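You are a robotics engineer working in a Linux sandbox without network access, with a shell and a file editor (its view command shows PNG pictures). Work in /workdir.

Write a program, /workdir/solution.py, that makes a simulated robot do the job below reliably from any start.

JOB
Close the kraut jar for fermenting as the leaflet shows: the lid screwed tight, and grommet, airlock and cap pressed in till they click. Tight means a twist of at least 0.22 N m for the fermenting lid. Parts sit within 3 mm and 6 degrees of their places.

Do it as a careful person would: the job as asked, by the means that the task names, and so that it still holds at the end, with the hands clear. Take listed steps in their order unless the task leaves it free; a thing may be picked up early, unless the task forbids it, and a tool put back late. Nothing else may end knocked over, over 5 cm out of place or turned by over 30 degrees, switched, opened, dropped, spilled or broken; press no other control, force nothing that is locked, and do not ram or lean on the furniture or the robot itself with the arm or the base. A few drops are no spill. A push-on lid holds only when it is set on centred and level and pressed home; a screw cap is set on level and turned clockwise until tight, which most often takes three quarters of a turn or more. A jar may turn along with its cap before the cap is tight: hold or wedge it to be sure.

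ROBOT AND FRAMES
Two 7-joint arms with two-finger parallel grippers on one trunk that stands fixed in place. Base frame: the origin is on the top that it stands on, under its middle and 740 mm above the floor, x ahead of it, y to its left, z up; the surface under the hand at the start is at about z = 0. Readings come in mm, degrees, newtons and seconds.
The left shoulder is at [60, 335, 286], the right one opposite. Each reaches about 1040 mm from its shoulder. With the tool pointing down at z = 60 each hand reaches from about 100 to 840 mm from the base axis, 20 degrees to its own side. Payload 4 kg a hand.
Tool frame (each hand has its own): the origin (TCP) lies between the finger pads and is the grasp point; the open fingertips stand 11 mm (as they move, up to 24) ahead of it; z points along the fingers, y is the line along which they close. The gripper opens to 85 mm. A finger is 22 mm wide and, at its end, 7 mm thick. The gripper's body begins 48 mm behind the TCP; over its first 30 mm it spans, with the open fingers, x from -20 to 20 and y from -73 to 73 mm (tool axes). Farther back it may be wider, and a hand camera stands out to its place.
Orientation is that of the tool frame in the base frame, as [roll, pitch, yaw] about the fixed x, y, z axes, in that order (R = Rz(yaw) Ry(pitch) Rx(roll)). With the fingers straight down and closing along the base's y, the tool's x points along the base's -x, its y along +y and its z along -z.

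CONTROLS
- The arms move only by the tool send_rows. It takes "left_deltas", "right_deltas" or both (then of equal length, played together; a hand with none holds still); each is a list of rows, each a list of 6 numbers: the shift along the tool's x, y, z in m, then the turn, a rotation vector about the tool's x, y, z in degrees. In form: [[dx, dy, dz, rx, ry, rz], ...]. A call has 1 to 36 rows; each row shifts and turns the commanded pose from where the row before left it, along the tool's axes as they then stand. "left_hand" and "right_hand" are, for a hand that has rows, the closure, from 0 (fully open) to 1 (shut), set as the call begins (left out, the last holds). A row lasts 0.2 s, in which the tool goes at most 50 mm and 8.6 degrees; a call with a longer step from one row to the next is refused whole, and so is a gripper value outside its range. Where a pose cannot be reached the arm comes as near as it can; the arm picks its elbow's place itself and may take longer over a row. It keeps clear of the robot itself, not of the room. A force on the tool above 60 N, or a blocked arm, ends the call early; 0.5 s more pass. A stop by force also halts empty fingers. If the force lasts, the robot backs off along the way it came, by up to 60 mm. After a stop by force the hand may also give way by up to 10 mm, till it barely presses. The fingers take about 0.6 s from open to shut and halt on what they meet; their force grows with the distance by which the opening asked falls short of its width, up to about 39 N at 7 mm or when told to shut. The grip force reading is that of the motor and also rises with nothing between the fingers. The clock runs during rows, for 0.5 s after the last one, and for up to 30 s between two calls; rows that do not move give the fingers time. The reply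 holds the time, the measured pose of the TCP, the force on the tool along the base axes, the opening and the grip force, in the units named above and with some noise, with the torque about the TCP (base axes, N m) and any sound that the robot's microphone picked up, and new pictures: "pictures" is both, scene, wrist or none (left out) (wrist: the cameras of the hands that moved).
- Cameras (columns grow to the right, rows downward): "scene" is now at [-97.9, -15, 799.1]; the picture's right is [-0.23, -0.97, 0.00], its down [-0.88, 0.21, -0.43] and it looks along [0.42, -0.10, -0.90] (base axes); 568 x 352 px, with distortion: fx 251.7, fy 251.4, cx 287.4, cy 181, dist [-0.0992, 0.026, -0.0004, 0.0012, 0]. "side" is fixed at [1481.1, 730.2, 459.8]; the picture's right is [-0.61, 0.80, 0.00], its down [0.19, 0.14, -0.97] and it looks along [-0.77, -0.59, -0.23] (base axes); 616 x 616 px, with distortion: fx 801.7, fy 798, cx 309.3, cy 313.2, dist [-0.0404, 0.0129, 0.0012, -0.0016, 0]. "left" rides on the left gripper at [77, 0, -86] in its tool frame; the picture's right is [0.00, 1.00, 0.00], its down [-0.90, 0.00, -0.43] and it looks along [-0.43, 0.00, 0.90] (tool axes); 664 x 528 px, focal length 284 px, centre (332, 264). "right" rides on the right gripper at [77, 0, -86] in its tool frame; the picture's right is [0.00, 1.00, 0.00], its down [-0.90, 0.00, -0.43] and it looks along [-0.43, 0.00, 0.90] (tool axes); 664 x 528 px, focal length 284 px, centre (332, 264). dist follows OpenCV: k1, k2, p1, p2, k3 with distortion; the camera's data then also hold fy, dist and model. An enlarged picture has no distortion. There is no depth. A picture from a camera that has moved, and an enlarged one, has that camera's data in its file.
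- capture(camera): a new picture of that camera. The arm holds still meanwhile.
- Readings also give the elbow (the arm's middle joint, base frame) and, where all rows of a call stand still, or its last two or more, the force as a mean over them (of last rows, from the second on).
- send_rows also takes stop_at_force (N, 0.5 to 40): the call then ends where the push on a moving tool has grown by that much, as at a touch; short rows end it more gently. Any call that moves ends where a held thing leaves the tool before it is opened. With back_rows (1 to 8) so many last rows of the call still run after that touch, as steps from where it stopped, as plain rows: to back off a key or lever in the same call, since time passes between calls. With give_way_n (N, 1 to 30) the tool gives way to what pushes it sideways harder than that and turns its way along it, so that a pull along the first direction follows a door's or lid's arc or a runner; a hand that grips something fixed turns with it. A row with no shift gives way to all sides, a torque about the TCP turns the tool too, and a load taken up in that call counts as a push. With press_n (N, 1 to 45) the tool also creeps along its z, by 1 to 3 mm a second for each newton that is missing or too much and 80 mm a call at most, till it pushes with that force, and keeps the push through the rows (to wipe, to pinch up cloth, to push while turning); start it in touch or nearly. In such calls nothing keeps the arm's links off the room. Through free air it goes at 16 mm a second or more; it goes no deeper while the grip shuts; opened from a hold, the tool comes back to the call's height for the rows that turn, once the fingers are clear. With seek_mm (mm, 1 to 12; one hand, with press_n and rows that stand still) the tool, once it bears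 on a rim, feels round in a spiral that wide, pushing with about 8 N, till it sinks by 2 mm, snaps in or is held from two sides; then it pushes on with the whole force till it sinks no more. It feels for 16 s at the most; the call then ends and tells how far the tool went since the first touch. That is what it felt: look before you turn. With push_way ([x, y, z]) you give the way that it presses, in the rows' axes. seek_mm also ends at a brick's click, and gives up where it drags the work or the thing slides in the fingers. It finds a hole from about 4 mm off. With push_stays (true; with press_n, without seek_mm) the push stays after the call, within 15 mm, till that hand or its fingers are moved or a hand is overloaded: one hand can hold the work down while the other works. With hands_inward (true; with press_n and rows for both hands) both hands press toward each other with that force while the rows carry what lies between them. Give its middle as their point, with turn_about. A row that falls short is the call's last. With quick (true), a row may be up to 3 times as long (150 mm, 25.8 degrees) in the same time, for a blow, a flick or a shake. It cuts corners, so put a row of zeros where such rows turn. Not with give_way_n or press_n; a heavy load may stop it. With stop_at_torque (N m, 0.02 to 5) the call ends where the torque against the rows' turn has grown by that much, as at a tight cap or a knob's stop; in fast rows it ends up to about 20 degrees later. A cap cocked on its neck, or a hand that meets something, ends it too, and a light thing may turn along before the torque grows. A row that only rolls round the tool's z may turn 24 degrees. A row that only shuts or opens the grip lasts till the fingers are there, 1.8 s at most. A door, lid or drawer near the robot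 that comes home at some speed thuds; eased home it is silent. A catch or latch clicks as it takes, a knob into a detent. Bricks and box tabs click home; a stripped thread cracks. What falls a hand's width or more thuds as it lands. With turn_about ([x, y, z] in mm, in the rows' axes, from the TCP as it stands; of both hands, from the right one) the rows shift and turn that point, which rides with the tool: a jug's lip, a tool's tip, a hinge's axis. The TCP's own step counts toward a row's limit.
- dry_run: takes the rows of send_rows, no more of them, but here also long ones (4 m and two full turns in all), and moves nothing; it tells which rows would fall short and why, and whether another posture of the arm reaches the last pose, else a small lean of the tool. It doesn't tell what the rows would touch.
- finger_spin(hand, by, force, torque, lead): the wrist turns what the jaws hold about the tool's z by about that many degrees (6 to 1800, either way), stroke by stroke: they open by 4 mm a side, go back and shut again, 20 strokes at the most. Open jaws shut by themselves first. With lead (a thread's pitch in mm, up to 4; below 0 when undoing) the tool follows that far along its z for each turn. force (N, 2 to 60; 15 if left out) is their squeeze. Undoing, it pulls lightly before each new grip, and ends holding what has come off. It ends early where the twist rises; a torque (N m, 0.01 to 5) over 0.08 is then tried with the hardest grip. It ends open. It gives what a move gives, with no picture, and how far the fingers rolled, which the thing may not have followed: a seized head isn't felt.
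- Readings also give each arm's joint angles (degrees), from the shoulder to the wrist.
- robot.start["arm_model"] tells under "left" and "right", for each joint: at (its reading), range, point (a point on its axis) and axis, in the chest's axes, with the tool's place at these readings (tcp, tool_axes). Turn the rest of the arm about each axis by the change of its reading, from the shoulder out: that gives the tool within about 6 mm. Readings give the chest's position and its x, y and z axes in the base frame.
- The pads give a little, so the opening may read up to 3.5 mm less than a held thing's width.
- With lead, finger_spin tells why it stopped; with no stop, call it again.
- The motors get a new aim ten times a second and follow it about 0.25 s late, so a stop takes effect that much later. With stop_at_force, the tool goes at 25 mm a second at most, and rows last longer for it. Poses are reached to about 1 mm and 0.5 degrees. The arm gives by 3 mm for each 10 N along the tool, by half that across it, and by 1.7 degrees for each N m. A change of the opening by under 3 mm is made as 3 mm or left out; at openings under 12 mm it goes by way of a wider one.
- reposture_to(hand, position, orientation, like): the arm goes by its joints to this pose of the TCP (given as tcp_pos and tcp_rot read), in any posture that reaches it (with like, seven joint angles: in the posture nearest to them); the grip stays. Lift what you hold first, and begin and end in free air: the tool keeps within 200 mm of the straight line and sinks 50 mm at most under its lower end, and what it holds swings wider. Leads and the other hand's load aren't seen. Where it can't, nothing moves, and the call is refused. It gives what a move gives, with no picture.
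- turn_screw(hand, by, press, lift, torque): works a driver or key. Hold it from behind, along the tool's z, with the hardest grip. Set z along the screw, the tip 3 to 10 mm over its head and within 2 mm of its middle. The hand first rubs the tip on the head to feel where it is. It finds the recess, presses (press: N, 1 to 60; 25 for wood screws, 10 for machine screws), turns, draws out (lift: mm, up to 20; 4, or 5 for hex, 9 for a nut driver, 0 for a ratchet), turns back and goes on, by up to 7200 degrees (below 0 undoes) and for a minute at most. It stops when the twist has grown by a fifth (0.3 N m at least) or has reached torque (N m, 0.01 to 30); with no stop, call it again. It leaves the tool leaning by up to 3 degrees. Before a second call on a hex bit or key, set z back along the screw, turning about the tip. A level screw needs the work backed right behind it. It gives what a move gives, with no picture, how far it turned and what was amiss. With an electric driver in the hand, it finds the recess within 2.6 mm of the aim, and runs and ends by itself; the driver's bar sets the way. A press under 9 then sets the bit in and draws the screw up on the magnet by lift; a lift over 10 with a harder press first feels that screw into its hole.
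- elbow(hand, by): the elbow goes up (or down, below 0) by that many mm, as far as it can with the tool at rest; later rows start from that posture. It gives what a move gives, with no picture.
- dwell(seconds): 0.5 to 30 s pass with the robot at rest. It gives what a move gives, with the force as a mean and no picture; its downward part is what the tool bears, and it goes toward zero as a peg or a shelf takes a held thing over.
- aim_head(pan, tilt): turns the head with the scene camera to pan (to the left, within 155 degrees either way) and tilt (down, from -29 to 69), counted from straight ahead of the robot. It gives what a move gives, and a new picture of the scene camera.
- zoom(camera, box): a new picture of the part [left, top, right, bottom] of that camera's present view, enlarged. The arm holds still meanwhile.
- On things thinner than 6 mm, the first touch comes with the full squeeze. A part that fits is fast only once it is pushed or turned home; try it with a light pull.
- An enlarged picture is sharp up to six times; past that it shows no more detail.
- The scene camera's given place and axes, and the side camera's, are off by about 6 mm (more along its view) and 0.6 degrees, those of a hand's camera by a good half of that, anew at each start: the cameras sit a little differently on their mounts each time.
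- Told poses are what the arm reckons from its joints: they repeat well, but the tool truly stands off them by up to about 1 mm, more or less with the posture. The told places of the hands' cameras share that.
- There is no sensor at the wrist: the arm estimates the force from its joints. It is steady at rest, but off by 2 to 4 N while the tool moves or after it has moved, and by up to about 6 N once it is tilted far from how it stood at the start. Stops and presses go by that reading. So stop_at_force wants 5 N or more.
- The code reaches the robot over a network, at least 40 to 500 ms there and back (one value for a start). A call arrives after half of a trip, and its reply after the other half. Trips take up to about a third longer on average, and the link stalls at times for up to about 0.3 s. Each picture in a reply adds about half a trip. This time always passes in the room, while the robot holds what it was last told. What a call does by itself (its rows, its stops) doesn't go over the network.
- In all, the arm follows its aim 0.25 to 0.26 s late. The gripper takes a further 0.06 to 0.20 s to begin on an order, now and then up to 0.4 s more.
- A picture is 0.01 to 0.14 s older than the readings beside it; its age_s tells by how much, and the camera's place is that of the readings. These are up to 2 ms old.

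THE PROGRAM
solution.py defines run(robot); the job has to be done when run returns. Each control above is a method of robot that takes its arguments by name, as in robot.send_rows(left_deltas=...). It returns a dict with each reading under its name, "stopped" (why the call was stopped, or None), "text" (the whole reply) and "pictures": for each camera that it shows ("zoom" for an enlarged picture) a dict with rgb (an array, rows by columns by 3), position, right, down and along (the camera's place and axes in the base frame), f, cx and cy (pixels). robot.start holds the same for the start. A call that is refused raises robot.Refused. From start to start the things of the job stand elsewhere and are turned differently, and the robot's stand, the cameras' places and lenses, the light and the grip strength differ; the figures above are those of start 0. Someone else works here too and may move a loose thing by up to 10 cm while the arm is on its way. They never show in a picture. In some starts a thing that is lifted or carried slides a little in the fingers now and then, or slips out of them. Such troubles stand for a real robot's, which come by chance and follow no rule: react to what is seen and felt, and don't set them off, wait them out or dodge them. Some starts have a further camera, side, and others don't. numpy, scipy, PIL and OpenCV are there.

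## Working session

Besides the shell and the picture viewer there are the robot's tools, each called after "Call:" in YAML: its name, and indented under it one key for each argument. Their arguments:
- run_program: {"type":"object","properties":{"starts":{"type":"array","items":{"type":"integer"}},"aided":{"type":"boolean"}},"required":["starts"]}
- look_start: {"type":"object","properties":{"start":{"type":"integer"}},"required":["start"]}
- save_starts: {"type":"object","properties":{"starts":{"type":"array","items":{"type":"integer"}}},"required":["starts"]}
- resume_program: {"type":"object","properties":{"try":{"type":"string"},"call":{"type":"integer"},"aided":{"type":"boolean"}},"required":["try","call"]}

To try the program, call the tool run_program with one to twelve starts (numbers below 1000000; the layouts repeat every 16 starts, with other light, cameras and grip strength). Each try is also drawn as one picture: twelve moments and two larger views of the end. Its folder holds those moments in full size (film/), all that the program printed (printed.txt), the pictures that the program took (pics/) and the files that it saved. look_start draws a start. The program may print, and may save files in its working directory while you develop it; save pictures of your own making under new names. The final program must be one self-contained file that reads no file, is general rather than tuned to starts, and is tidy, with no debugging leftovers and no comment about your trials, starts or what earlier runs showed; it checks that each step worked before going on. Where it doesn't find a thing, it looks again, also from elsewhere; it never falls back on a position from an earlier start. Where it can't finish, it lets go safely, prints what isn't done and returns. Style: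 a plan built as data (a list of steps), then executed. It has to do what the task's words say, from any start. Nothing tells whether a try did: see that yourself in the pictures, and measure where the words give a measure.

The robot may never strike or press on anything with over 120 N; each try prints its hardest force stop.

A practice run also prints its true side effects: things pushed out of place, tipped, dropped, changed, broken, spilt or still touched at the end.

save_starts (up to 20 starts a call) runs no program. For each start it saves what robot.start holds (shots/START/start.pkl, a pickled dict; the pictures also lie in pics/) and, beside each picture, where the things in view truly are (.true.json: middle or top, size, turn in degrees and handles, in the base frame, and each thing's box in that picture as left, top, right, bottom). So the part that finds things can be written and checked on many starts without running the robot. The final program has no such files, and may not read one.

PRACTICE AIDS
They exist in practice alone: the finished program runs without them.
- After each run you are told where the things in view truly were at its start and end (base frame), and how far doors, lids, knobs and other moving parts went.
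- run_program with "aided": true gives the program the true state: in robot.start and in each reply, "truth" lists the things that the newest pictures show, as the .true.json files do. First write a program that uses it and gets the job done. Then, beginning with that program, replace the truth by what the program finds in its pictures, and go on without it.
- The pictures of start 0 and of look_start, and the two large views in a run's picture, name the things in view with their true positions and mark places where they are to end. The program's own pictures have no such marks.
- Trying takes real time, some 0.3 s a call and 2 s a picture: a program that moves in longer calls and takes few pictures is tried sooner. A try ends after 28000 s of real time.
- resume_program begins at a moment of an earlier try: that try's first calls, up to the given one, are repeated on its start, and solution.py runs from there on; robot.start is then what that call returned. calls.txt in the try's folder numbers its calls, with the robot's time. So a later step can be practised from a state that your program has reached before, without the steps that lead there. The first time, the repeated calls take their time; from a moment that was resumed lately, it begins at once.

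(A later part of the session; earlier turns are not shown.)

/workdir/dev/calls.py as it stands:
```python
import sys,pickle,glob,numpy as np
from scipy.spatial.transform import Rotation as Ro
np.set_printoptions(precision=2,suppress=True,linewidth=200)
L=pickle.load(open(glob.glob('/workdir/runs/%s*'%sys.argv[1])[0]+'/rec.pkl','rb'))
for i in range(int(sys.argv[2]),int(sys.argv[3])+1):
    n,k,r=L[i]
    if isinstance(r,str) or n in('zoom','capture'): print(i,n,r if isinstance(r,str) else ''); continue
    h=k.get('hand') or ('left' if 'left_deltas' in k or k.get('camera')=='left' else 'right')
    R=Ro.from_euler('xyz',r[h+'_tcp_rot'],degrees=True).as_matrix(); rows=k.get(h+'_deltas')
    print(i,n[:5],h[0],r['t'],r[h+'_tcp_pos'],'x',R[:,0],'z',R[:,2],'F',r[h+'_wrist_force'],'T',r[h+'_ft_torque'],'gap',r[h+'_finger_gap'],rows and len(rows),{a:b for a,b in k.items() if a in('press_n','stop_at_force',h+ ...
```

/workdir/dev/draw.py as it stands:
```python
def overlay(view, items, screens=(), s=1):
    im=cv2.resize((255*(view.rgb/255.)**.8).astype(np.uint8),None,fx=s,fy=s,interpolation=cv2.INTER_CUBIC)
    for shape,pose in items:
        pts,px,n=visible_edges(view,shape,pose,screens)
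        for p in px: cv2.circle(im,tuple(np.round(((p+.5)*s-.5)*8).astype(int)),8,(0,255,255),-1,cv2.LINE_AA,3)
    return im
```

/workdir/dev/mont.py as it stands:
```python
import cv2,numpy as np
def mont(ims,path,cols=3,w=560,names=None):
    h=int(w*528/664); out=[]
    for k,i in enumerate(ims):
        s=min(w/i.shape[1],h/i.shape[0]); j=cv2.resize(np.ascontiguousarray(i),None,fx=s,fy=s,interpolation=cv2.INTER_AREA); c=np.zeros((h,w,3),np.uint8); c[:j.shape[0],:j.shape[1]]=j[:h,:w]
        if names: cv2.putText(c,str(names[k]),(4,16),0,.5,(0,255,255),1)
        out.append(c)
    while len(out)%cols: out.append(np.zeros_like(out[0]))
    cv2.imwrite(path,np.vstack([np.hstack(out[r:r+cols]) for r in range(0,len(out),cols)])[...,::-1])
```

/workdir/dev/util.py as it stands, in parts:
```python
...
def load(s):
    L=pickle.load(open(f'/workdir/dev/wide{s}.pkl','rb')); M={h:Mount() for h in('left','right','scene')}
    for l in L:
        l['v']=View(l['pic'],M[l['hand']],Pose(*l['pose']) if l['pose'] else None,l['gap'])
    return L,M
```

Call:
resume_program:
  try: "016_start0"
  call: 311

```text
start 0: the program ran to its end; ended at 713 s after 33 calls; force stops 0; side effects: kraut cap is still touched; picture: runs/022_start0/film.png
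truly, at the start (base frame, mm): stemmed press plate middle [653.0, 164.0, 20.0], turned -170.0 degrees; stoneware weight middle [666.0, -51.0, 13.0], turned -132.0 degrees; lip seal middle [470.0, -209.0, 6.0], turned 5.0 degrees; airlock bell middle [284.0, -23.0, 16.0], turned -47.0 degrees; fermenting lid middle [547.0, -61.0, 19.0], turned 113.0 degrees; rubber grommet middle [29.0, -151.0, 10.0], turned -166.0 degrees; airlock cup middle [479.0, 106.0, 19.0], turned 65.0 degrees; airlock cap middle [180.0, 49.0, 7.0], turned -87.0 degrees; fermenting jar leaflet middle [576.0, -380.0, 133.0], turned 177.0 degrees; square kraut jar middle [388.0, -60.0, 68.0], turned 180.0 degrees; airlock block middle [228.0, -110.0, 12.0], turned 180.0 degrees
truly, at the end (base frame, mm): stemmed press plate middle [388.0, -58.0, 105.0], turned 176.0 degrees; stoneware weight middle [388.0, -58.0, 102.0], turned -117.0 degrees; fermenting lid middle [388.0, -60.0, 141.0], turned -60.0 degrees; rubber grommet middle [388.0, -60.0, 166.0], turned 179.0 degrees; airlock cup middle [388.0, -60.0, 191.0], turned 82.0 degrees; airlock cap middle [387.0, -59.0, 223.0], turned -118.0 degrees; square kraut jar middle [388.0, -60.0, 68.0], turned -179.0 degrees; airlock block middle [228.0, -110.0, 12.0], turned 180.0 degrees; fermenting jar leaflet middle [576.0, -380.0, 133.0], turned 177.0 degrees
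shut [387.9, -59.2, 290.4] [3.2, -1.1, -1.7] 0.0  
down [387.7, -59.1, 247.7] [0.9, 0.2, 0.3] 0.0  stopped in row 24 (right hand)
press 12 [387.4, -59.4, 247.2] [0.8, -0.3, 13.6] 0.0  
press 20 [387.3, -59.6, 247.0] [1.1, 0.6, 20.1] 0.0  
press 28 [387.2, -59.6, 247.0] [0.9, 0.6, 29.0] 0.0  
press 36 [387.1, -59.6, 246.9] [0.5, -0.9, 38.3] 0.0  
press 45 [387.1, -59.7, 246.9] [0.7, -0.5, 47.1] 0.0  
press 8 [387.5, -59.5, 247.3] [1.5, 0.5, 7.0] 0.0  
up [386.4, -60.3, 292.1] [2.4, 0.3, -1.9] 0.0  
open [386.6, -60.3, 291.7] [2.4, 0.4, -2.0] 60.0  
down [386.2, -60.5, 233.9] [1.7, 0.9, -1.0] 60.0  
shut [386.3, -60.6, 234.3] [2.1, 0.7, -0.6] 45.6  
pull [386.3, -60.2, 235.9] [3.3, 0.1, -2.0] 45.6  
pull [386.4, -60.3, 236.8] [3.3, -0.1, -2.2] 45.6  
pull [386.5, -60.6, 238.5] [3.5, -0.1, -2.4] 45.6  
pull [386.5, -60.6, 240.2] [2.9, -0.2, -1.9] 45.6  
pull [386.5, -60.9, 242.0] [2.9, 0.0, -2.0] 45.6  
down [386.6, -60.4, 235.3] [1.3, 0.7, -0.9] 45.6  stopped in row 6 (right hand):
press 12 [386.4, -60.9, 233.7] [1.2, 0.9, 11.8] 45.6  
press 18 [386.4, -61.0, 233.7] [1.3, -0.1, 18.7] 45.6  
press 24 [386.6, -61.3, 233.5] [0.7, -0.7, 25.1] 45.6  
press 30 [386.6, -61.6, 233.4] [1.4, -1.0, 30.2] 45.6  
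press 36 [386.5, -61.6, 233.1] [1.9, -0.6, 37.1] 45.6  
press 8 [386.9, -61.1, 233.4] [2.3, 0.7, 7.3] 45.6  
open [386.7, -61.1, 233.3] [1.2, 1.1, -1.1] 59.5  
up [385.1, -61.4, 278.6] [0.4, 1.0, -2.0] 59.5  
open [385.0, -61.3, 278.2] [0.5, 1.0, -2.0] 59.5  
down [385.6, -60.9, 234.0] [1.4, -0.1, -0.6] 59.5  
shut [385.4, -61.7, 234.8] [0.0, 0.2, -1.3] 45.6  
pull [385.4, -61.6, 235.7] [0.8, -0.2, -1.3] 45.6  
pull [385.4, -61.4, 237.2] [0.9, -0.1, -2.2] 45.6  
pull [385.5, -61.9, 238.9] [0.6, -0.5, -2.2] 45.6  
pull [385.3, -61.7, 240.3] [0.9, -0.5, -1.7] 45.6
```

```bash
cd /workdir
cat > solution.py <<'EOF'
import numpy as np
from scipy.spatial.transform import Rotation as Ro
np.set_printoptions(precision=2,suppress=True,linewidth=200)
def run(robot):
    Z=[0]*6; last=dict(robot.start)
    def go(name,rows,**k):
        r=robot.send_rows(right_deltas=rows,**k); last.update(r); print(name,r['right_tcp_pos'],r['right_wrist_force'],r['right_finger_gap'],r.get('heard') or '',str(r['stopped'] or '')[:30]); return r
    def presses(forces,lean=0.25):
        R=Ro.from_euler('xyz',last['right_tcp_rot'],degrees=True).as_matrix()
        inward=np.array([60,-335,0])-np.array(last['right_tcp_pos'])*[1,1,0]; inward/=np.linalg.norm(inward)
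        way=(np.array([0,0,-1.])+lean*inward)@R; way/=np.linalg.norm(way)
        for f in forces: go('press %d'%f,[Z]*5,press_n=f,push_way=way.tolist())
    def to(p,n=3,**k):
        R=Ro.from_euler('xyz',last['right_tcp_rot'],degrees=True).as_matrix()
        d=(np.array(p)-last['right_tcp_pos'])@R/1000/n
        go('to',[[*d,0,0,0]]*n,**k)
    go('open',[Z],right_hand=.3)
    to((387.9,-59.5,234))
    go('shut',[Z],right_hand=1)
    for lift in (14,40):
        to((387.9,-59.5,234+lift)); to((387.9,-59.5,234+lift))
        go('rest',[Z]*10,pictures='scene')
        to((387.9,-59.5,231),lift//2+2,stop_at_force=6)
        presses((12,20,28,36,45,4))
    for i in range(4): go('pull',[[0,0,-.0015,0,0,0],Z,Z,Z])
EOF
```

```text
(no output)
```

Call:
resume_program:
  try: "016_start0"
  call: 311

```text
start 0: the program ran to its end; ended at 707 s after 27 calls; force stops 0; side effects: kraut cap is still touched; picture: runs/023_start0/film.png
truly, at the start (base frame, mm): stemmed press plate middle [653.0, 164.0, 20.0], turned -170.0 degrees; stoneware weight middle [666.0, -51.0, 13.0], turned -132.0 degrees; lip seal middle [470.0, -209.0, 6.0], turned 5.0 degrees; airlock bell middle [284.0, -23.0, 16.0], turned -47.0 degrees; fermenting lid middle [547.0, -61.0, 19.0], turned 113.0 degrees; rubber grommet middle [29.0, -151.0, 10.0], turned -166.0 degrees; airlock cup middle [479.0, 106.0, 19.0], turned 65.0 degrees; airlock cap middle [180.0, 49.0, 7.0], turned -87.0 degrees; fermenting jar leaflet middle [576.0, -380.0, 133.0], turned 177.0 degrees; square kraut jar middle [388.0, -60.0, 68.0], turned 180.0 degrees; airlock block middle [228.0, -110.0, 12.0], turned 180.0 degrees
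truly, at the end (base frame, mm): stemmed press plate middle [387.0, -59.0, 105.0], turned 175.0 degrees; stoneware weight middle [387.0, -58.0, 102.0], turned -117.0 degrees; fermenting lid middle [387.0, -60.0, 141.0], turned -61.0 degrees; rubber grommet middle [387.0, -61.0, 163.0], turned 179.0 degrees; airlock cup middle [387.0, -60.0, 188.0], turned 81.0 degrees; airlock cap middle [387.0, -60.0, 220.0], turned -120.0 degrees; square kraut jar middle [387.0, -60.0, 68.0], turned -179.0 degrees; airlock block middle [228.0, -110.0, 12.0], turned 180.0 degrees; fermenting jar leaflet middle [576.0, -380.0, 133.0], turned 177.0 degrees
open [387.9, -59.2, 290.6] [3.2, -1.3, -2.7] 59.5  
to [388.0, -59.7, 233.3] [2.4, -0.7, -0.6] 59.5  
shut [387.8, -59.7, 233.6] [2.2, 0.7, -0.8] 45.6  
to [387.8, -59.8, 247.8] [2.4, 0.3, -2.1] 45.6  
to [387.7, -59.6, 247.6] [2.5, 0.3, -2.3] 45.6  
rest [387.7, -59.6, 247.7] [2.5, 0.2, -2.2] 45.6  
to [388.3, -59.7, 239.8] [1.7, 0.4, -1.8] 45.6  stopped in row 7 (right hand):
press 12 [387.2, -60.2, 233.4] [2.7, 1.8, 9.6] 45.6  
press 20 [387.7, -60.4, 233.3] [2.1, 1.4, 19.8] 45.6  
press 28 [387.6, -60.5, 233.2] [1.8, 1.4, 28.2] 45.6  
press 36 [387.5, -60.5, 233.0] [2.0, 0.5, 34.9] 45.6  
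press 45 [387.6, -61.1, 225.2] [2.9, 1.5, 38.0] 45.1 snap 
press 4 [387.8, -60.9, 225.3] [4.0, 2.0, 2.7] 45.1  
to [385.4, -60.3, 271.4] [1.6, 0.9, -2.0] 45.1 pop 
to [387.8, -59.7, 274.1] [1.5, 0.5, -2.6] 45.1  
rest [387.8, -59.6, 274.2] [1.6, 0.6, -2.5] 45.1  
to [388.3, -59.7, 229.9] [2.5, 0.2, -1.4] 45.1  
press 12 [387.7, -59.8, 225.5] [3.6, -0.7, 11.9] 45.1  
press 20 [387.5, -60.5, 225.2] [2.7, -1.9, 19.9] 45.1  
press 28 [387.4, -60.6, 225.2] [2.4, -2.2, 28.5] 45.1  
press 36 [387.4, -60.6, 225.0] [2.3, -1.9, 36.8] 45.1  
press 45 [387.4, -61.0, 216.9] [4.9, -1.9, 37.9] 44.9 snap 
press 4 [387.5, -60.9, 216.9] [7.0, 0.1, 1.8] 44.9  
pull [386.8, -60.6, 217.1] [7.0, 0.6, -0.2] 44.9 pop 
pull [386.7, -60.5, 217.2] [6.7, 0.9, -1.7] 44.9  
pull [385.6, -60.7, 217.6] [5.7, 1.2, -4.5] 44.9  
pull [386.3, -60.6, 219.8] [6.6, 1.3, -2.7] 44.9
```

```bash
cd /workdir
cat > solution.py <<'EOF'
import numpy as np
from scipy.spatial.transform import Rotation as Ro
np.set_printoptions(precision=2,suppress=True,linewidth=200)
def run(robot):
    Z=[0]*6; last=dict(robot.start)
    def go(name,rows,**k):
        r=robot.send_rows(right_deltas=rows,**k); last.update(r); print(name,r['right_tcp_pos'],r['right_wrist_force'],r['right_finger_gap'],r.get('heard') or '',str(r['stopped'] or '')[:30]); return r
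    def way(lean=0.25):
        R=Ro.from_euler('xyz',last['right_tcp_rot'],degrees=True).as_matrix()
        inward=np.array([60,-335,0])-np.array(last['right_tcp_pos'])*[1,1,0]; inward/=np.linalg.norm(inward)
        w=(np.array([0,0,-1.])+lean*inward)@R; return w/np.linalg.norm(w)
    def presses(forces):
        for f in forces: go('press %d'%f,[Z]*5,press_n=f,push_way=way().tolist())
    def pull(n):
        go('up',[[0,0,-.025,0,0,0]]*2); go('open',[Z],right_hand=.3)
        R=Ro.from_euler('xyz',last['right_tcp_rot'],degrees=True).as_matrix()
        d=(np.array([387.9,-59.5,234])-last['right_tcp_pos'])@R/4000
        go('down',[[*d,0,0,0]]*4)
        go('shut',[Z],right_hand=1)
        for i in range(n): go('pull',[[0,0,-.0015,0,0,0],Z,Z,Z])
    go('shut',[Z],right_hand=1)
    go('down',[[0,0,.002,0,0,0]]*30,stop_at_force=6)
    presses((12,28,40,45))
    for i in range(7):
        r=go('deeper',[[*(way()*.001),0,0,0],Z,Z])
        if r['right_wrist_force'][2]>54 or r.get('heard'): break
    presses((25,8))
    pull(4)
EOF
```

```text
(no output)
```

Call:
resume_program:
  try: "016_start0"
  call: 311

```text
start 0: the program ran to its end; ended at 695 s after 22 calls; force stops 0; side effects: kraut cap is still touched; picture: runs/024_start0/film.png
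truly, at the start (base frame, mm): stemmed press plate middle [653.0, 164.0, 20.0], turned -170.0 degrees; stoneware weight middle [666.0, -51.0, 13.0], turned -132.0 degrees; lip seal middle [470.0, -209.0, 6.0], turned 5.0 degrees; airlock bell middle [284.0, -23.0, 16.0], turned -47.0 degrees; fermenting lid middle [547.0, -61.0, 19.0], turned 113.0 degrees; rubber grommet middle [29.0, -151.0, 10.0], turned -166.0 degrees; airlock cup middle [479.0, 106.0, 19.0], turned 65.0 degrees; airlock cap middle [180.0, 49.0, 7.0], turned -87.0 degrees; fermenting jar leaflet middle [576.0, -380.0, 133.0], turned 177.0 degrees; square kraut jar middle [388.0, -60.0, 68.0], turned 180.0 degrees; airlock block middle [228.0, -110.0, 12.0], turned 180.0 degrees
truly, at the end (base frame, mm): stemmed press plate middle [388.0, -58.0, 105.0], turned 176.0 degrees; stoneware weight middle [388.0, -58.0, 102.0], turned -117.0 degrees; fermenting lid middle [388.0, -60.0, 141.0], turned -60.0 degrees; rubber grommet middle [388.0, -60.0, 166.0], turned 180.0 degrees; airlock cup middle [388.0, -60.0, 191.0], turned 82.0 degrees; airlock cap middle [387.0, -59.0, 223.0], turned -117.0 degrees; square kraut jar middle [388.0, -60.0, 68.0], turned -179.0 degrees; airlock block middle [228.0, -110.0, 12.0], turned 180.0 degrees; fermenting jar leaflet middle [576.0, -380.0, 133.0], turned 177.0 degrees
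shut [387.9, -59.2, 290.4] [3.2, -1.1, -1.7] 0.0  
down [387.7, -59.1, 247.7] [0.9, 0.2, 0.3] 0.0  stopped in row 24 (right hand)
press 12 [387.4, -59.4, 247.2] [0.8, -0.3, 13.6] 0.0  
press 28 [387.2, -59.6, 247.0] [0.7, 0.4, 29.0] 0.0  
press 40 [387.1, -59.7, 246.9] [-0.1, -0.1, 41.8] 0.0  
press 45 [387.1, -59.7, 246.9] [0.5, -0.6, 47.2] 0.0  
deeper [387.1, -59.7, 246.9] [0.5, -0.7, 47.1] 0.0  
deeper [387.1, -59.8, 246.9] [0.5, 0.7, 48.7] 0.0  
deeper [387.1, -59.8, 246.9] [0.2, 0.4, 50.5] 0.0  
deeper [387.0, -59.8, 246.9] [1.6, 0.5, 52.1] 0.0  
deeper [387.0, -59.8, 246.8] [1.2, 0.2, 53.9] 0.0  
deeper [387.0, -59.9, 246.8] [1.1, 1.6, 55.6] 0.0  
press 25 [387.3, -59.6, 247.0] [1.5, -0.4, 25.7] 0.0  
press 8 [387.5, -59.5, 247.3] [2.2, 0.5, 8.4] 0.0  
up [387.1, -60.4, 292.8] [2.2, 0.7, -2.1] 0.0  
open [387.3, -60.2, 292.5] [3.0, 0.9, -2.1] 60.0  
down [387.8, -59.5, 233.9] [0.9, 0.1, -0.9] 60.0  
shut [387.8, -59.5, 234.3] [0.9, -0.1, -0.7] 46.0  
pull [387.8, -59.4, 235.4] [1.6, 0.7, -0.9] 46.0  
pull [387.5, -59.4, 236.9] [1.7, 1.1, -2.4] 46.0  
pull [387.7, -59.6, 238.6] [2.1, 0.4, -1.9] 46.0  
pull [387.7, -59.5, 240.1] [2.2, 0.7, -2.4] 46.0
```

```bash
cd /workdir; python - <<'EOF'
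s=open('solution.py').read()
s=s.replace("""    go('shut',[Z],right_hand=1)
    go('down',[[0,0,.002,0,0,0]]*30,stop_at_force=6)
    presses((12,28,40,45))
    for i in range(7):
""","""    def to(p,n=3,**k):
        R=Ro.from_euler('xyz',last['right_tcp_rot'],degrees=True).as_matrix()
        d=(np.array(p)-last['right_tcp_pos'])@R/1000/n
        go('to',[[*d,0,0,0]]*n,**k)
    go('open',[Z],right_hand=.3)
    to((387.9,-59.5,234))
    go('shut',[Z],right_hand=1)
    to((387.9,-59.5,234+14)); to((387.9,-59.5,235),7)
    go('open',[Z],right_hand=.3); to((387.9,-59.5,270))
    go('shut',[Z],right_hand=1)
    go('down',[[0,0,.002,0,0,0]]*30,stop_at_force=6)
    presses((12,20,28,34,40,45))
    for i in range(6):
""")
open('solution.py','w').write(s)
EOF
```

```text
(no output)
```

Call:
resume_program:
  try: "016_start0"
  call: 311

```text
start 0: the program ran to its end; ended at 706 s after 31 calls; force stops 0; side effects: kraut cap is still touched; picture: runs/025_start0/film.png
truly, at the start (base frame, mm): stemmed press plate middle [653.0, 164.0, 20.0], turned -170.0 degrees; stoneware weight middle [666.0, -51.0, 13.0], turned -132.0 degrees; lip seal middle [470.0, -209.0, 6.0], turned 5.0 degrees; airlock bell middle [284.0, -23.0, 16.0], turned -47.0 degrees; fermenting lid middle [547.0, -61.0, 19.0], turned 113.0 degrees; rubber grommet middle [29.0, -151.0, 10.0], turned -166.0 degrees; airlock cup middle [479.0, 106.0, 19.0], turned 65.0 degrees; airlock cap middle [180.0, 49.0, 7.0], turned -87.0 degrees; fermenting jar leaflet middle [576.0, -380.0, 133.0], turned 177.0 degrees; square kraut jar middle [388.0, -60.0, 68.0], turned 180.0 degrees; airlock block middle [228.0, -110.0, 12.0], turned 180.0 degrees
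truly, at the end (base frame, mm): stemmed press plate middle [388.0, -58.0, 105.0], turned 176.0 degrees; stoneware weight middle [388.0, -58.0, 102.0], turned -117.0 degrees; fermenting lid middle [388.0, -60.0, 141.0], turned -60.0 degrees; rubber grommet middle [388.0, -60.0, 166.0], turned 179.0 degrees; airlock cup middle [388.0, -60.0, 191.0], turned 82.0 degrees; airlock cap middle [388.0, -60.0, 222.0], turned -118.0 degrees; square kraut jar middle [388.0, -60.0, 68.0], turned -179.0 degrees; airlock block middle [228.0, -110.0, 12.0], turned 180.0 degrees; fermenting jar leaflet middle [576.0, -380.0, 133.0], turned 177.0 degrees
open [387.9, -59.2, 290.6] [3.2, -1.3, -2.7] 59.5  
to [388.0, -59.7, 233.3] [2.4, -0.7, -0.6] 59.5  
shut [387.8, -59.7, 233.6] [2.2, 0.7, -0.8] 45.6  
to [387.8, -59.8, 247.8] [2.4, 0.3, -2.1] 45.6  
to [388.0, -59.6, 235.8] [0.6, -0.9, -1.2] 45.6  
open [387.9, -59.6, 235.7] [0.6, -0.5, -1.0] 59.5  
to [388.6, -59.9, 269.7] [1.4, 1.3, -1.9] 59.5  
shut [388.0, -59.4, 269.7] [1.5, 0.5, -2.1] 0.0  
down [388.3, -59.3, 248.7] [2.8, 0.3, -0.3] 0.0  stopped in row 12 (right hand)
press 12 [388.1, -59.6, 247.2] [4.3, 0.4, 10.1] 0.0  
press 20 [388.0, -59.7, 247.0] [4.1, 0.1, 20.4] 0.0  
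press 28 [387.9, -59.8, 247.0] [3.8, 0.0, 29.3] 0.0  
press 34 [387.9, -59.9, 246.9] [2.7, 0.7, 34.8] 0.0  
press 40 [387.8, -59.8, 246.9] [3.1, -0.3, 42.1] 0.0  
press 45 [387.7, -59.9, 246.9] [4.5, 1.1, 45.2] 0.0  
deeper [387.7, -59.9, 246.9] [4.3, 0.9, 47.0] 0.0  
deeper [387.7, -59.9, 246.9] [4.0, 0.7, 49.0] 0.0  
deeper [387.7, -59.9, 246.9] [3.6, 0.3, 50.9] 0.0  
deeper [387.7, -59.9, 246.9] [3.1, 0.0, 52.8] 0.0  
deeper [387.6, -60.0, 246.9] [4.7, 1.9, 54.0] 0.0  
deeper [387.6, -60.0, 246.9] [4.4, 1.6, 55.8] 0.0  
press 25 [387.9, -59.8, 247.0] [3.2, 0.9, 24.6] 0.0  
press 8 [388.1, -59.7, 247.3] [3.9, 1.0, 7.3] 0.0  
up [386.8, -60.8, 293.1] [2.1, 0.8, -2.7] 0.0  
open [387.0, -60.7, 292.7] [2.1, 0.7, -2.5] 59.5  
down [388.1, -59.8, 233.1] [1.7, -0.9, 0.4] 59.5  
shut [388.2, -59.5, 233.5] [2.6, -1.1, -0.4] 45.6  
pull [388.2, -59.4, 234.6] [2.2, -1.7, -0.1] 45.6  
pull [388.2, -59.5, 236.8] [1.7, -0.9, -0.7] 45.6  
pull [388.5, -59.8, 238.1] [1.6, -0.4, -1.2] 45.6  
pull [388.1, -59.6, 238.9] [1.6, -0.2, -1.5] 45.6
```

```bash
cd /workdir
cat > solution.py <<'EOF'
import numpy as np
from scipy.spatial.transform import Rotation as Ro
np.set_printoptions(precision=2,suppress=True,linewidth=200)
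def run(robot):
    Z=[0]*6; last=dict(robot.start)
    def go(name,rows,**k):
        r=robot.send_rows(right_deltas=rows,**k); last.update(r); print(name,r['right_tcp_pos'],r['right_tcp_rot'],r['right_wrist_force'],r['right_finger_gap'],r.get('heard') or '',str(r['stopped'] or '')[:30]); return r
    def to(p,n=3,**k):
        R=Ro.from_euler('xyz',last['right_tcp_rot'],degrees=True).as_matrix()
        d=(np.array(p)-last['right_tcp_pos'])@R/1000/n
        go('to',[[*d,0,0,0]]*n,**k)
    def way(lean=0.25):
        R=Ro.from_euler('xyz',last['right_tcp_rot'],degrees=True).as_matrix()
        inward=np.array([60,-335,0])-np.array(last['right_tcp_pos'])*[1,1,0]; inward/=np.linalg.norm(inward)
        w=(np.array([0,0,-1.])+lean*inward)@R; return w/np.linalg.norm(w)
    go('open',[Z],right_hand=.3)
    to((387.9,-59.5,234))
    go('shut',[Z],right_hand=1)
    for f in (12,22,30,36,40,45,45):
        r=go('press %d'%f,[Z]*5,press_n=f,push_way=way(0.25 if f<38 else 0).tolist())
        if r.get('heard'): break
    for f in (20,6): go('press %d'%f,[Z]*5,press_n=f,push_way=way().tolist())
    go('open',[Z],right_hand=.3)
    to((387.9,-59.5,260)); to((387.9,-59.5,234))
    go('shut',[Z],right_hand=1)
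    for i in range(4): go('pull',[[0,0,-.0015,0,0,0],Z,Z,Z])
EOF
```

```text
(no output)
```

Call:
resume_program:
  try: "016_start0"
  call: 311

```text
start 0: the program ran to its end; ended at 689 s after 19 calls; force stops 0; side effects: kraut cap is still touched; picture: runs/026_start0/film.png
truly, at the start (base frame, mm): stemmed press plate middle [653.0, 164.0, 20.0], turned -170.0 degrees; stoneware weight middle [666.0, -51.0, 13.0], turned -132.0 degrees; lip seal middle [470.0, -209.0, 6.0], turned 5.0 degrees; airlock bell middle [284.0, -23.0, 16.0], turned -47.0 degrees; fermenting lid middle [547.0, -61.0, 19.0], turned 113.0 degrees; rubber grommet middle [29.0, -151.0, 10.0], turned -166.0 degrees; airlock cup middle [479.0, 106.0, 19.0], turned 65.0 degrees; airlock cap middle [180.0, 49.0, 7.0], turned -87.0 degrees; fermenting jar leaflet middle [576.0, -380.0, 133.0], turned 177.0 degrees; square kraut jar middle [388.0, -60.0, 68.0], turned 180.0 degrees; airlock block middle [228.0, -110.0, 12.0], turned 180.0 degrees
truly, at the end (base frame, mm): stemmed press plate middle [388.0, -58.0, 105.0], turned 176.0 degrees; stoneware weight middle [388.0, -58.0, 102.0], turned -117.0 degrees; fermenting lid middle [388.0, -60.0, 141.0], turned -60.0 degrees; rubber grommet middle [388.0, -60.0, 166.0], turned 179.0 degrees; airlock cup middle [388.0, -60.0, 191.0], turned 81.0 degrees; airlock cap middle [387.0, -59.0, 223.0], turned -120.0 degrees; square kraut jar middle [388.0, -60.0, 68.0], turned -179.0 degrees; airlock block middle [228.0, -110.0, 12.0], turned 180.0 degrees; fermenting jar leaflet middle [576.0, -380.0, 133.0], turned 177.0 degrees
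open [387.9, -59.2, 290.6] [-179.9, 0.1, 45.1] [3.2, -1.3, -2.7] 59.5  
to [388.0, -59.7, 233.3] [-179.9, 0.2, 45.0] [2.4, -0.7, -0.6] 59.5  
shut [387.8, -59.7, 233.6] [-179.9, 0.1, 44.7] [2.2, 0.7, -0.8] 45.6  
press 12 [387.8, -60.1, 233.5] [-179.7, -0.2, 44.7] [2.2, 0.4, 11.8] 45.6  
press 22 [388.0, -60.2, 233.4] [-179.7, -0.7, 44.7] [2.3, -0.4, 22.5] 45.6  
press 30 [388.0, -60.4, 233.2] [-179.9, -1.1, 44.7] [2.0, -0.4, 30.8] 45.6  
press 36 [387.8, -60.4, 233.0] [179.9, -1.4, 44.7] [2.6, -0.9, 35.9] 45.6  
press 40 [387.9, -60.3, 232.8] [179.8, -1.5, 44.7] [1.7, -1.5, 39.4] 45.6  
press 45 [388.0, -60.4, 225.5] [179.8, -1.6, 44.8] [2.4, -0.6, 39.2] 45.1 snap 
press 20 [388.1, -60.1, 225.5] [179.9, -1.1, 44.6] [2.8, -2.3, 20.5] 45.1 pop 
press 6 [388.9, -59.6, 225.8] [179.9, -0.3, 44.7] [2.9, -0.4, 5.6] 45.1  
open [388.9, -59.7, 225.8] [179.9, -0.3, 44.7] [2.9, 0.4, -1.3] 60.0  
to [387.0, -59.9, 256.7] [179.9, 0.0, 44.7] [0.3, 0.5, -3.4] 60.0  
to [387.1, -59.6, 232.4] [179.9, 0.2, 44.7] [2.9, -0.3, 0.3] 60.0  
shut [387.4, -59.4, 233.5] [179.9, 0.1, 44.7] [3.3, 0.7, -0.4] 45.6  
pull [387.4, -59.3, 234.4] [179.9, 0.1, 44.7] [3.0, 0.8, -0.3] 45.6  
pull [387.5, -59.3, 235.8] [179.9, 0.1, 44.7] [2.2, 0.3, -1.7] 45.6  
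pull [387.4, -59.4, 237.5] [179.9, 0.1, 44.7] [1.7, -0.4, -1.4] 45.6  
pull [387.4, -59.6, 239.1] [179.9, 0.1, 44.7] [1.8, 0.0, -1.7] 45.6
```

```bash
cd /workdir
python - <<'EOF'
s=open('solution.py').read()
s=s.replace("""    for f in (12,22,30,36,40,45,45):
        r=go('press %d'%f,[Z]*5,press_n=f,push_way=way(0.25 if f<38 else 0).tolist())
        if r.get('heard'): break
    for f in (20,6): go('press %d'%f,[Z]*5,press_n=f,push_way=way().tolist())
    go('open',[Z],right_hand=.3)
""","""    for f,n in ((30,5),(45,3),(45,3),(45,3)):
        r=go('press %d'%f,[Z]*n,press_n=f,push_way=way(0.2).tolist())
        if r.get('heard'): break
    go('open',[Z,Z]+[[*(-way(.2)*.012),0,0,0]]*3,right_hand=.3)
""")
open('solution.py','w').write(s)
EOF
```

```text
(no output)
```

Call:
resume_program:
  try: "016_start0"
  call: 311

```text
start 0: the program ran to its end; ended at 682 s after 15 calls; force stops 0; side effects: kraut cap is still touched; picture: runs/027_start0/film.png
truly, at the start (base frame, mm): stemmed press plate middle [653.0, 164.0, 20.0], turned -170.0 degrees; stoneware weight middle [666.0, -51.0, 13.0], turned -132.0 degrees; lip seal middle [470.0, -209.0, 6.0], turned 5.0 degrees; airlock bell middle [284.0, -23.0, 16.0], turned -47.0 degrees; fermenting lid middle [547.0, -61.0, 19.0], turned 113.0 degrees; rubber grommet middle [29.0, -151.0, 10.0], turned -166.0 degrees; airlock cup middle [479.0, 106.0, 19.0], turned 65.0 degrees; airlock cap middle [180.0, 49.0, 7.0], turned -87.0 degrees; fermenting jar leaflet middle [576.0, -380.0, 133.0], turned 177.0 degrees; square kraut jar middle [388.0, -60.0, 68.0], turned 180.0 degrees; airlock block middle [228.0, -110.0, 12.0], turned 180.0 degrees
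truly, at the end (base frame, mm): stemmed press plate middle [388.0, -58.0, 105.0], turned 176.0 degrees; stoneware weight middle [388.0, -58.0, 102.0], turned -117.0 degrees; fermenting lid middle [388.0, -60.0, 141.0], turned -60.0 degrees; rubber grommet middle [388.0, -60.0, 168.0], turned 179.0 degrees; airlock cup middle [388.0, -60.0, 193.0], turned 81.0 degrees; airlock cap middle [387.0, -59.0, 224.0], turned -120.0 degrees; square kraut jar middle [388.0, -60.0, 68.0], turned -179.0 degrees; airlock block middle [228.0, -110.0, 12.0], turned 180.0 degrees; fermenting jar leaflet middle [576.0, -380.0, 133.0], turned 177.0 degrees
open [387.9, -59.2, 290.6] [-179.9, 0.1, 45.1] [3.2, -1.3, -2.7] 59.5  
to [388.0, -59.7, 233.3] [-179.9, 0.2, 45.0] [2.4, -0.7, -0.6] 59.5  
shut [387.8, -59.7, 233.6] [-179.9, 0.1, 44.7] [2.2, 0.7, -0.8] 45.6  
press 30 [388.0, -60.2, 233.3] [-179.8, -0.9, 44.8] [0.5, -2.8, 30.9] 45.6  
press 45 [388.3, -60.3, 228.5] [179.8, -1.5, 44.8] [0.7, -2.5, 38.9] 45.1  
press 45 [388.1, -60.2, 223.8] [179.8, -1.7, 44.7] [2.2, -0.2, 39.3] 45.1  
press 45 [387.9, -60.4, 218.3] [179.8, -1.8, 44.7] [2.7, 1.4, 40.1] 44.9  
open [387.6, -60.4, 230.3] [179.8, 0.0, 44.7] [0.6, 1.2, -3.6] 60.0  
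to [388.3, -58.9, 259.9] [179.8, -0.1, 44.7] [0.8, 0.2, -2.7] 60.0  
to [387.5, -59.4, 233.9] [179.8, 0.1, 44.7] [3.6, 1.1, -0.4] 60.0  
shut [387.5, -59.4, 234.0] [179.8, 0.0, 44.7] [3.6, 1.3, -0.2] 45.1  
pull [387.5, -59.4, 235.9] [179.8, 0.0, 44.7] [3.1, 0.9, -0.9] 45.1  
pull [387.6, -59.4, 236.5] [179.8, 0.0, 44.7] [2.7, 0.9, -1.2] 45.1  
pull [387.3, -59.6, 238.7] [179.8, 0.0, 44.7] [3.6, 0.3, -1.8] 45.1  
pull [387.4, -59.6, 240.3] [179.8, 0.0, 44.7] [3.1, 0.8, -2.2] 45.1
```

```bash
cd /workdir
cat dev/t10.py; grep -n -B3 -A14 "plan lid" runs/016_start0/printed.txt | cut -c1-200; python - <<'EOF'
import json,glob
d=json.load(open(glob.glob('/workdir/shots/0/pics/*scene.true.json')[0])); print(str(d)[:700])
EOF
```

```text
exec(open('/workdir/dev/replay.py').read().split("try: run(F)")[0])
_fr=fit_raised; J=[None]
_ins=Crew.inspect; _init=Crew.__init__
def init(s,r): _init(s,r); J[0]=s
Crew.__init__=init
def fit_raised(views,shape,pose,screens,**k):
    r=_fr(views,shape,pose,screens,**k); s=J[0]; arm=s.active
    if shape in (PLATE.shape,WEIGHT.shape,SEAL.shape):
        jar=s.known(arm,JAR); o=[]
        for th in (PLATE,WEIGHT):
            if th in s.room.stack:
                p=_fr(views,th.shape,s.known(arm,th),[(x.shape,s.known(arm,x)) for x in s.room.stack if x not in(th,JAR)]+[x for x in screens if x[0] is LID.shape],play=.5); o.append('%s %s'%(th.name,(p.p-jar.p)[:2]))
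        jf=fit_pose(views,JAR.shape,jar,(1,1,0,0,0,1),(1.2,.8,.6,.4,.4))
        print('DRIFT',F.i,len(views),arm.side,*o,'jarfit',(jf.p-jar.p)[:2],'seal %s'%(r.p-jar.p)[:2] if shape is SEAL.shape else '')
    return r
try: run(F)
except End: pass
48-     #146 send_rows press 8 [390.7, -57.2, 157.3] F [1.2, 0.1, -1.3] gap 67.2   stopped in row 5 (right hand): the held thing left the tool; the commanded pose is now the
49-  #153 t342 inspect seal 0.74 [389.6 -58.6 126.1] tilt 0.4 from jar [0.8 0.6]
50-the seal is in place
51:  #153 t342 plan lid right cost 1 lean 0 open 64 [29. 43. -0. 77.  0. 60.  1.]
52-  #157 t347 measure right lid 0.73 [547.1 -60.4   0. ] tilt 0.0 change [-0.1 -0.4  0. ]
53-  #160 t354 grip lid 46.0 38.8 [546.6 -60.3  44.5] [ 0.3 -0.1 44.5]
54-  #164 t359 in hand lid 0.84 slid [-0.3  0.1  1.1] tipped [0.2 0.4 0. ] gap 46.0
55-  #166 t360 measure right seal 0.99 [389.4 -58.6 125.5] tilt 0.6 change [-0.2 -0.  -0.5]
56-  #168 t362 in hand lid 0.84 slid [-0.2 -0.3  0.1] tipped [-0.2  0.   0. ] gap 46.0
57-     #170 send_rows [389.4, -59.5, 172.3] F [1.1, -1.6, 0.7] gap 46.0   stopped in row 13 (right hand): the force on the tool changed by as much as was asked; the
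58-  #177 t377 inspect lid 0.61 [389.2 -59.5 127.1] tilt 0.6 from jar [ 0.4 -0.3]
59-     #181 finger_spin [388.6, -59.4, 166.7] F [1.8, 1.0, -0.6] gap 68.0  542.0 the twist at the wrist rose to the torque asked for
60-  #188 t448 inspect lid 0.72 [388.4 -60.  121.1] tilt 0.4 from jar [-0.3 -0.8]
61-the lid is in place
62-  #188 t448 plan grommet left cost 11 lean 0 open 46 [ 74.  38. -32.  95.  24.  54. -84.]
63-  #194 t461 measure left grommet 0.94 [  30.5 -150.8    0. ] tilt 0.0 change [ 0.3 -0.5  0. ]
64-  #197 t468 grip grommet 24.4 4.4 [  30.3 -151.    36. ] [ 0.1  0.  36. ]
65-  #201 t476 in hand grommet 0.83 slid [ 1.  -0.9 -1. ] tipped [ 1.2  2.8 -0. ] gap 24.4
{'time_s': 0.0, 'things': [{'name': 'stemmed press plate', 'centre': [653.0, 164.0, 20.0], 'size': [66.0, 66.0, 40.0], 'yaw': -170.0, 'tilt': 0, 'foot_top_z': [0.0, 40.0], 'box': [193, 106, 209, 120]}, {'name': 'stoneware weight', 'centre': [666.0, -51.0, 13.0], 'size': [43.0, 43.0, 26.0], 'yaw': -132.0, 'tilt': 0, 'foot_top_z': [0.0, 26.0], 'box': [246, 94, 257, 106]}, {'name': 'lip seal', 'centre': [470.0, -209.0, 6.0], 'size': [83.0, 83.0, 12.0], 'yaw': 5.0, 'tilt': 0, 'foot_top_z': [0.0, 12.0], 'box': [290, 122, 311, 139]}, {'name': 'airlock bell', 'centre': [284.0, -23.0, 16.0], 'size': [22.0, 22.0, 32.0], 'yaw': -47.0, 'tilt': 0, 'foot_top_z': [0.0, 32.0], 'box': [258, 177, 265, 186]},
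```

```bash
cd /workdir; cat > dev/mkprobe.py <<'EOF'
"""mkprobe.py RUN a b marks... : solution.py that repeats calls a+1..b (no pictures) and prints the truth after the marked calls"""
import sys,pickle,glob
L=pickle.load(open(glob.glob('/workdir/runs/%s*'%sys.argv[1])[0]+'/rec.pkl','rb'))
a,b=int(sys.argv[2]),int(sys.argv[3]); marks=list(map(int,sys.argv[4:]))
calls=[(i,L[i][0],L[i][1]) for i in range(a+1,b+1) if not isinstance(L[i][2],str)]
open('/workdir/solution.py','w').write('''
CALLS=%r
MARKS=%r
def show(robot,i,h):
    r=robot.capture(camera='scene'); t={x['name'].split()[-1]:x for x in r['truth']}
    r=robot.capture(camera=h); t.update({x['name'].split()[-1]:x for x in r['truth']})
    print(i,*['%%s %%s y%%s t%%s'%%(n,t[n]['centre'],t[n]['yaw'],t[n]['tilt']) for n in('plate','weight','jar','lid') if n in t])
def run(robot):
    h='right'
    show(robot,'start',h)
    for i,n,k in CALLS:
        h=k.get('hand') or k.get('camera') or ('left' if 'left_deltas' in k else 'right')
        if n not in('zoom','capture'): r=getattr(robot,n)(**k)
        if i in MARKS: show(robot,i,h)
'''%(calls,marks))
EOF
python dev/calls.py 016_start0 166 184 | cut -c1-75,115-250; python dev/mkprobe.py 016_start0 166 222 170 172 180 181 183 211 222
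```

```text
166 zoom 
167 send_ r 361.9 [389.1, -57.2, 205.5] x [ 0.71  0.71 -0.01] z [ 0.   -0.0.4, -0.07] gap 46.0 2 {}  
168 zoom 
169 send_ r 363.4 [389.5, -58.4, 191.6] x [ 0.71  0.71 -0.01] z [ 0.   -0.038, -0.01] gap 46.0 3 {'stop_at_force': 8}  
170 send_ r 366.6 [389.4, -59.5, 172.3] x [ 0.71  0.7  -0.  ] z [-0. -0. -10.06] gap 46.0 14 {'stop_at_force': 6}  stopped in row 13 (right hand): the force on the tool change
171 send_ r 367.6 [389.2, -58.3, 172.2] x [ 0.71  0.7  -0.  ] z [-0. -0. -10.07] gap 55.9 1 {'right_hand': 0.3411764705882353}  
172 send_ r 368.7 [389.9, -56.4, 228.9] x [ 0.71  0.7  -0.01] z [-0.   -0.00.31, -0.11] gap 55.9 2 {}  
173 send_ r 369.7 [390.0, -57.3, 228.7] x [ 0.71  0.7  -0.01] z [-0.   -0.00.41, -0.13] gap 85.2 1 {'right_hand': 0.0}  
174 repos r 371.3 [389.6, -58.3, 226.3] x [ 0.87  0.5  -0.01] z [-0. -0. -10.04] gap 85.2 None {}  
175 zoom 
176 repos r 376.9 [389.5, -58.5, 225.8] x [-0.5   0.87 -0.  ] z [ 0.  0. -10.13] gap 85.2 None {}  
177 zoom 
178 repos r 382.8 [389.2, -59.8, 218.1] x [0.71 0.71 0.  ] z [-0.  0. -1.] ] gap 85.2 None {}  
179 send_ r 384.1 [389.3, -59.8, 217.2] x [0.71 0.71 0.  ] z [-0.  0. -1.] 1] gap 60.4 1 {'right_hand': 0.2941176470588235}  
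180 send_ r 386.5 [389.3, -59.5, 172.3] x [0.71 0.71 0.  ] z [-0.  0. -1.] 5] gap 60.4 9 {'stop_at_force': 8}  
181 finge r 433.8 [388.6, -59.4, 166.7] x [ 0.01 -1.   -0.01] z [-0.    0.0.45, -0.07] gap 68.0 None {}  the twist at the wrist rose to the torque asked for
182 send_ r 434.8 [388.6, -59.4, 166.6] x [ 0.01 -1.   -0.01] z [-0.    0.0.44, -0.07] gap 60.0 1 {'right_hand': 0.2941176470588235}  
183 send_ r 440.1 [388.7, -59.7, 217.7] x [ 0.71  0.71 -0.  ] z [ 0. -0. -10.04] gap 60.0 23 {}  
184 send_ r 441.3 [388.7, -59.6, 217.5] x [ 0.71  0.71 -0.  ] z [-0. -0. -10.04] gap 85.2 1 {'right_hand': 0.0}  
```

Call:
resume_program:
  try: "016_start0"
  call: 166
  aided: true

```text
start 0: the program ran to its end; ended at 507 s after 61 calls; force stops 0; side effects: none; picture: runs/028_start0/film.png
truly, at the start (base frame, mm): stemmed press plate middle [653.0, 164.0, 20.0], turned -170.0 degrees; stoneware weight middle [666.0, -51.0, 13.0], turned -132.0 degrees; lip seal middle [470.0, -209.0, 6.0], turned 5.0 degrees; airlock bell middle [284.0, -23.0, 16.0], turned -47.0 degrees; fermenting lid middle [547.0, -61.0, 19.0], turned 113.0 degrees; rubber grommet middle [29.0, -151.0, 10.0], turned -166.0 degrees; airlock cup middle [479.0, 106.0, 19.0], turned 65.0 degrees; airlock cap middle [180.0, 49.0, 7.0], turned -87.0 degrees; fermenting jar leaflet middle [576.0, -380.0, 133.0], turned 177.0 degrees; square kraut jar middle [388.0, -60.0, 68.0], turned 180.0 degrees; airlock block middle [228.0, -110.0, 12.0], turned 180.0 degrees
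truly, at the end (base frame, mm): stemmed press plate middle [389.0, -59.0, 105.0], turned 174.0 degrees; stoneware weight middle [389.0, -59.0, 102.0], turned -118.0 degrees; lip seal middle [389.0, -60.0, 132.0], turned -23.0 degrees; airlock bell middle [284.0, -23.0, 16.0], turned -47.0 degrees; fermenting lid middle [388.0, -60.0, 141.0], turned -61.0 degrees; rubber grommet middle [388.0, -60.0, 160.0], turned 180.0 degrees; airlock cup middle [479.0, 106.0, 19.0], turned 65.0 degrees; airlock cap middle [180.0, 49.0, 7.0], turned -87.0 degrees; square kraut jar middle [388.0, -60.0, 68.0], turned -179.0 degrees; airlock block middle [228.0, -110.0, 12.0], turned 180.0 degrees; fermenting jar leaflet middle [576.0, -380.0, 133.0], turned 177.0 degrees
start plate [388.0, -59.0, 105.0] y174.0 t0 weight [387.0, -59.0, 102.0] y-119.0 t0 jar [389.0, -60.0, 68.0] y180.0 t0 lid [347.0, -100.0, 183.0] y128.0 t1
170 plate [389.0, -58.0, 105.0] y174.0 t0 weight [388.0, -58.0, 102.0] y-119.0 t0 jar [389.0, -59.0, 68.0] y180.0 t0 lid [389.0, -59.0, 147.0] y126.0 t0
172 plate [389.0, -58.0, 105.0] y174.0 t0 weight [388.0, -58.0, 102.0] y-119.0 t0 jar [389.0, -59.0, 68.0] y180.0 t0 lid [389.0, -59.0, 147.0] y126.0 t0
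180 plate [389.0, -58.0, 105.0] y174.0 t0 weight [388.0, -58.0, 102.0] y-119.0 t0 jar [389.0, -59.0, 68.0] y180.0 t0 lid [389.0, -59.0, 147.0] y126.0 t0
181 plate [389.0, -59.0, 105.0] y174.0 t0 weight [389.0, -59.0, 102.0] y-118.0 t0 jar [388.0, -60.0, 68.0] y-179.0 t0 lid [388.0, -60.0, 141.0] y-61.0 t0
183 plate [389.0, -59.0, 105.0] y174.0 t0 weight [389.0, -59.0, 102.0] y-118.0 t0 jar [388.0, -60.0, 68.0] y-179.0 t0 lid [388.0, -60.0, 141.0] y-61.0 t0
211 plate [389.0, -59.0, 105.0] y174.0 t0 weight [389.0, -59.0, 102.0] y-118.0 t0 jar [388.0, -60.0, 68.0] y-179.0 t0 lid [388.0, -60.0, 141.0] y-61.0 t0
222 plate [389.0, -59.0, 105.0] y174.0 t0 weight [389.0, -59.0, 102.0] y-118.0 t0 jar [388.0, -60.0, 68.0] y-179.0 t0 lid [388.0, -60.0, 141.0] y-61.0 t0
```

```bash
cd /workdir
grep -n "measure .* grommet\|in hand cup" runs/016_start[012]/printed.txt | cut -c1-200; tail -5 runs/016_start0/printed.txt | cut -c1-300; tail -3 runs/016_start0/calls.txt; ls runs/016_start0/pics | tail -22 | tr '\n' ' '; python dev/replay.py 016_start0 246 236 | tail -1
```

```text
runs/016_start0/printed.txt:63:  #194 t461 measure left grommet 0.94 [  30.5 -150.8    0. ] tilt 0.0 change [ 0.3 -0.5  0. ]
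runs/016_start0/printed.txt:77:  #239 t543 in hand cup 0.87 slid [-0.4 -1.2  0.1] tipped [-0.3 -0.1 -0.5] gap 38.4
runs/016_start0/printed.txt:78:  #241 t544 measure left grommet 0.00 [389.1 -59.8 149.1] tilt 0.2 change [0. 0. 0.]
runs/016_start0/printed.txt:79:  #243 t545 in hand cup 0.89 slid [-0.2 -0.1  0.1] tipped [-0.  -0.   0.1] gap 38.4
runs/016_start1/printed.txt:61:  #189 t484 measure left grommet 0.95 [192.1  -6.3   0. ] tilt 0.0 change [-0.8  3.8  0. ]
runs/016_start1/printed.txt:74:  #224 t554 in hand cup 0.89 slid [-0.6  0.7  0.7] tipped [-0.8 -0.   0.2] gap 38.0
runs/016_start1/printed.txt:75:  #226 t556 measure right grommet 0.98 [389.  -60.2 149.5] tilt 0.4 change [ 0.9 -2.  -0.3]
runs/016_start1/printed.txt:76:  #228 t557 in hand cup 0.89 slid [-0.   0.5 -0.3] tipped [-0.8 -0.   0. ] gap 38.0
runs/016_start2/printed.txt:55:  #176 t471 measure right grommet 0.94 [613.4 -90.4   0. ] tilt 0.0 change [0.9 3.8 0. ]
runs/016_start2/printed.txt:71:  #215 t540 in hand cup 0.91 slid [ 0.3 -1.2 -1.6] tipped [-0.1 -0.2  0.8] gap 38.4
runs/016_start2/printed.txt:72:  #217 t541 measure right grommet 0.00 [ 403.6 -106.6  149.7] tilt 0.8 change [0. 0. 0.]
runs/016_start2/printed.txt:73:  #219 t542 in hand cup 0.92 slid [-0.1  0.   0.3] tipped [0.  0.1 0. ] gap 38.4
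     #309 send_rows press 8 [389.2, -59.2, 234.2] F [0.1, -2.3, 8.5] gap 45.6   
  #316 t668 inspect cap 0.80 [388.7 -59.3 210.3] tilt 1.1 from jar [-0.1 -0.1]
the cap is in place
the jar is closed
calls 318 robot t 674.0 cpu 56
315 668.3 s reposture_to
316 668.4 s zoom
317 674.0 s reposture_to
313_zoom.json 313_zoom.png 316_zoom.json 316_zoom.png 318_zoom.json 318_zoom.png 325_zoom.json 325_zoom.png 327_zoom.json 327_zoom.png 333_zoom.json 333_zoom.png 341_zoom.json 341_zoom.png 343_zoom.json 343_zoom.png 345_zoom.json 345_zoom.png 356_zoom.json 356_zoom.png 358_zoom.json 358_zoom.png 3 overlays
```

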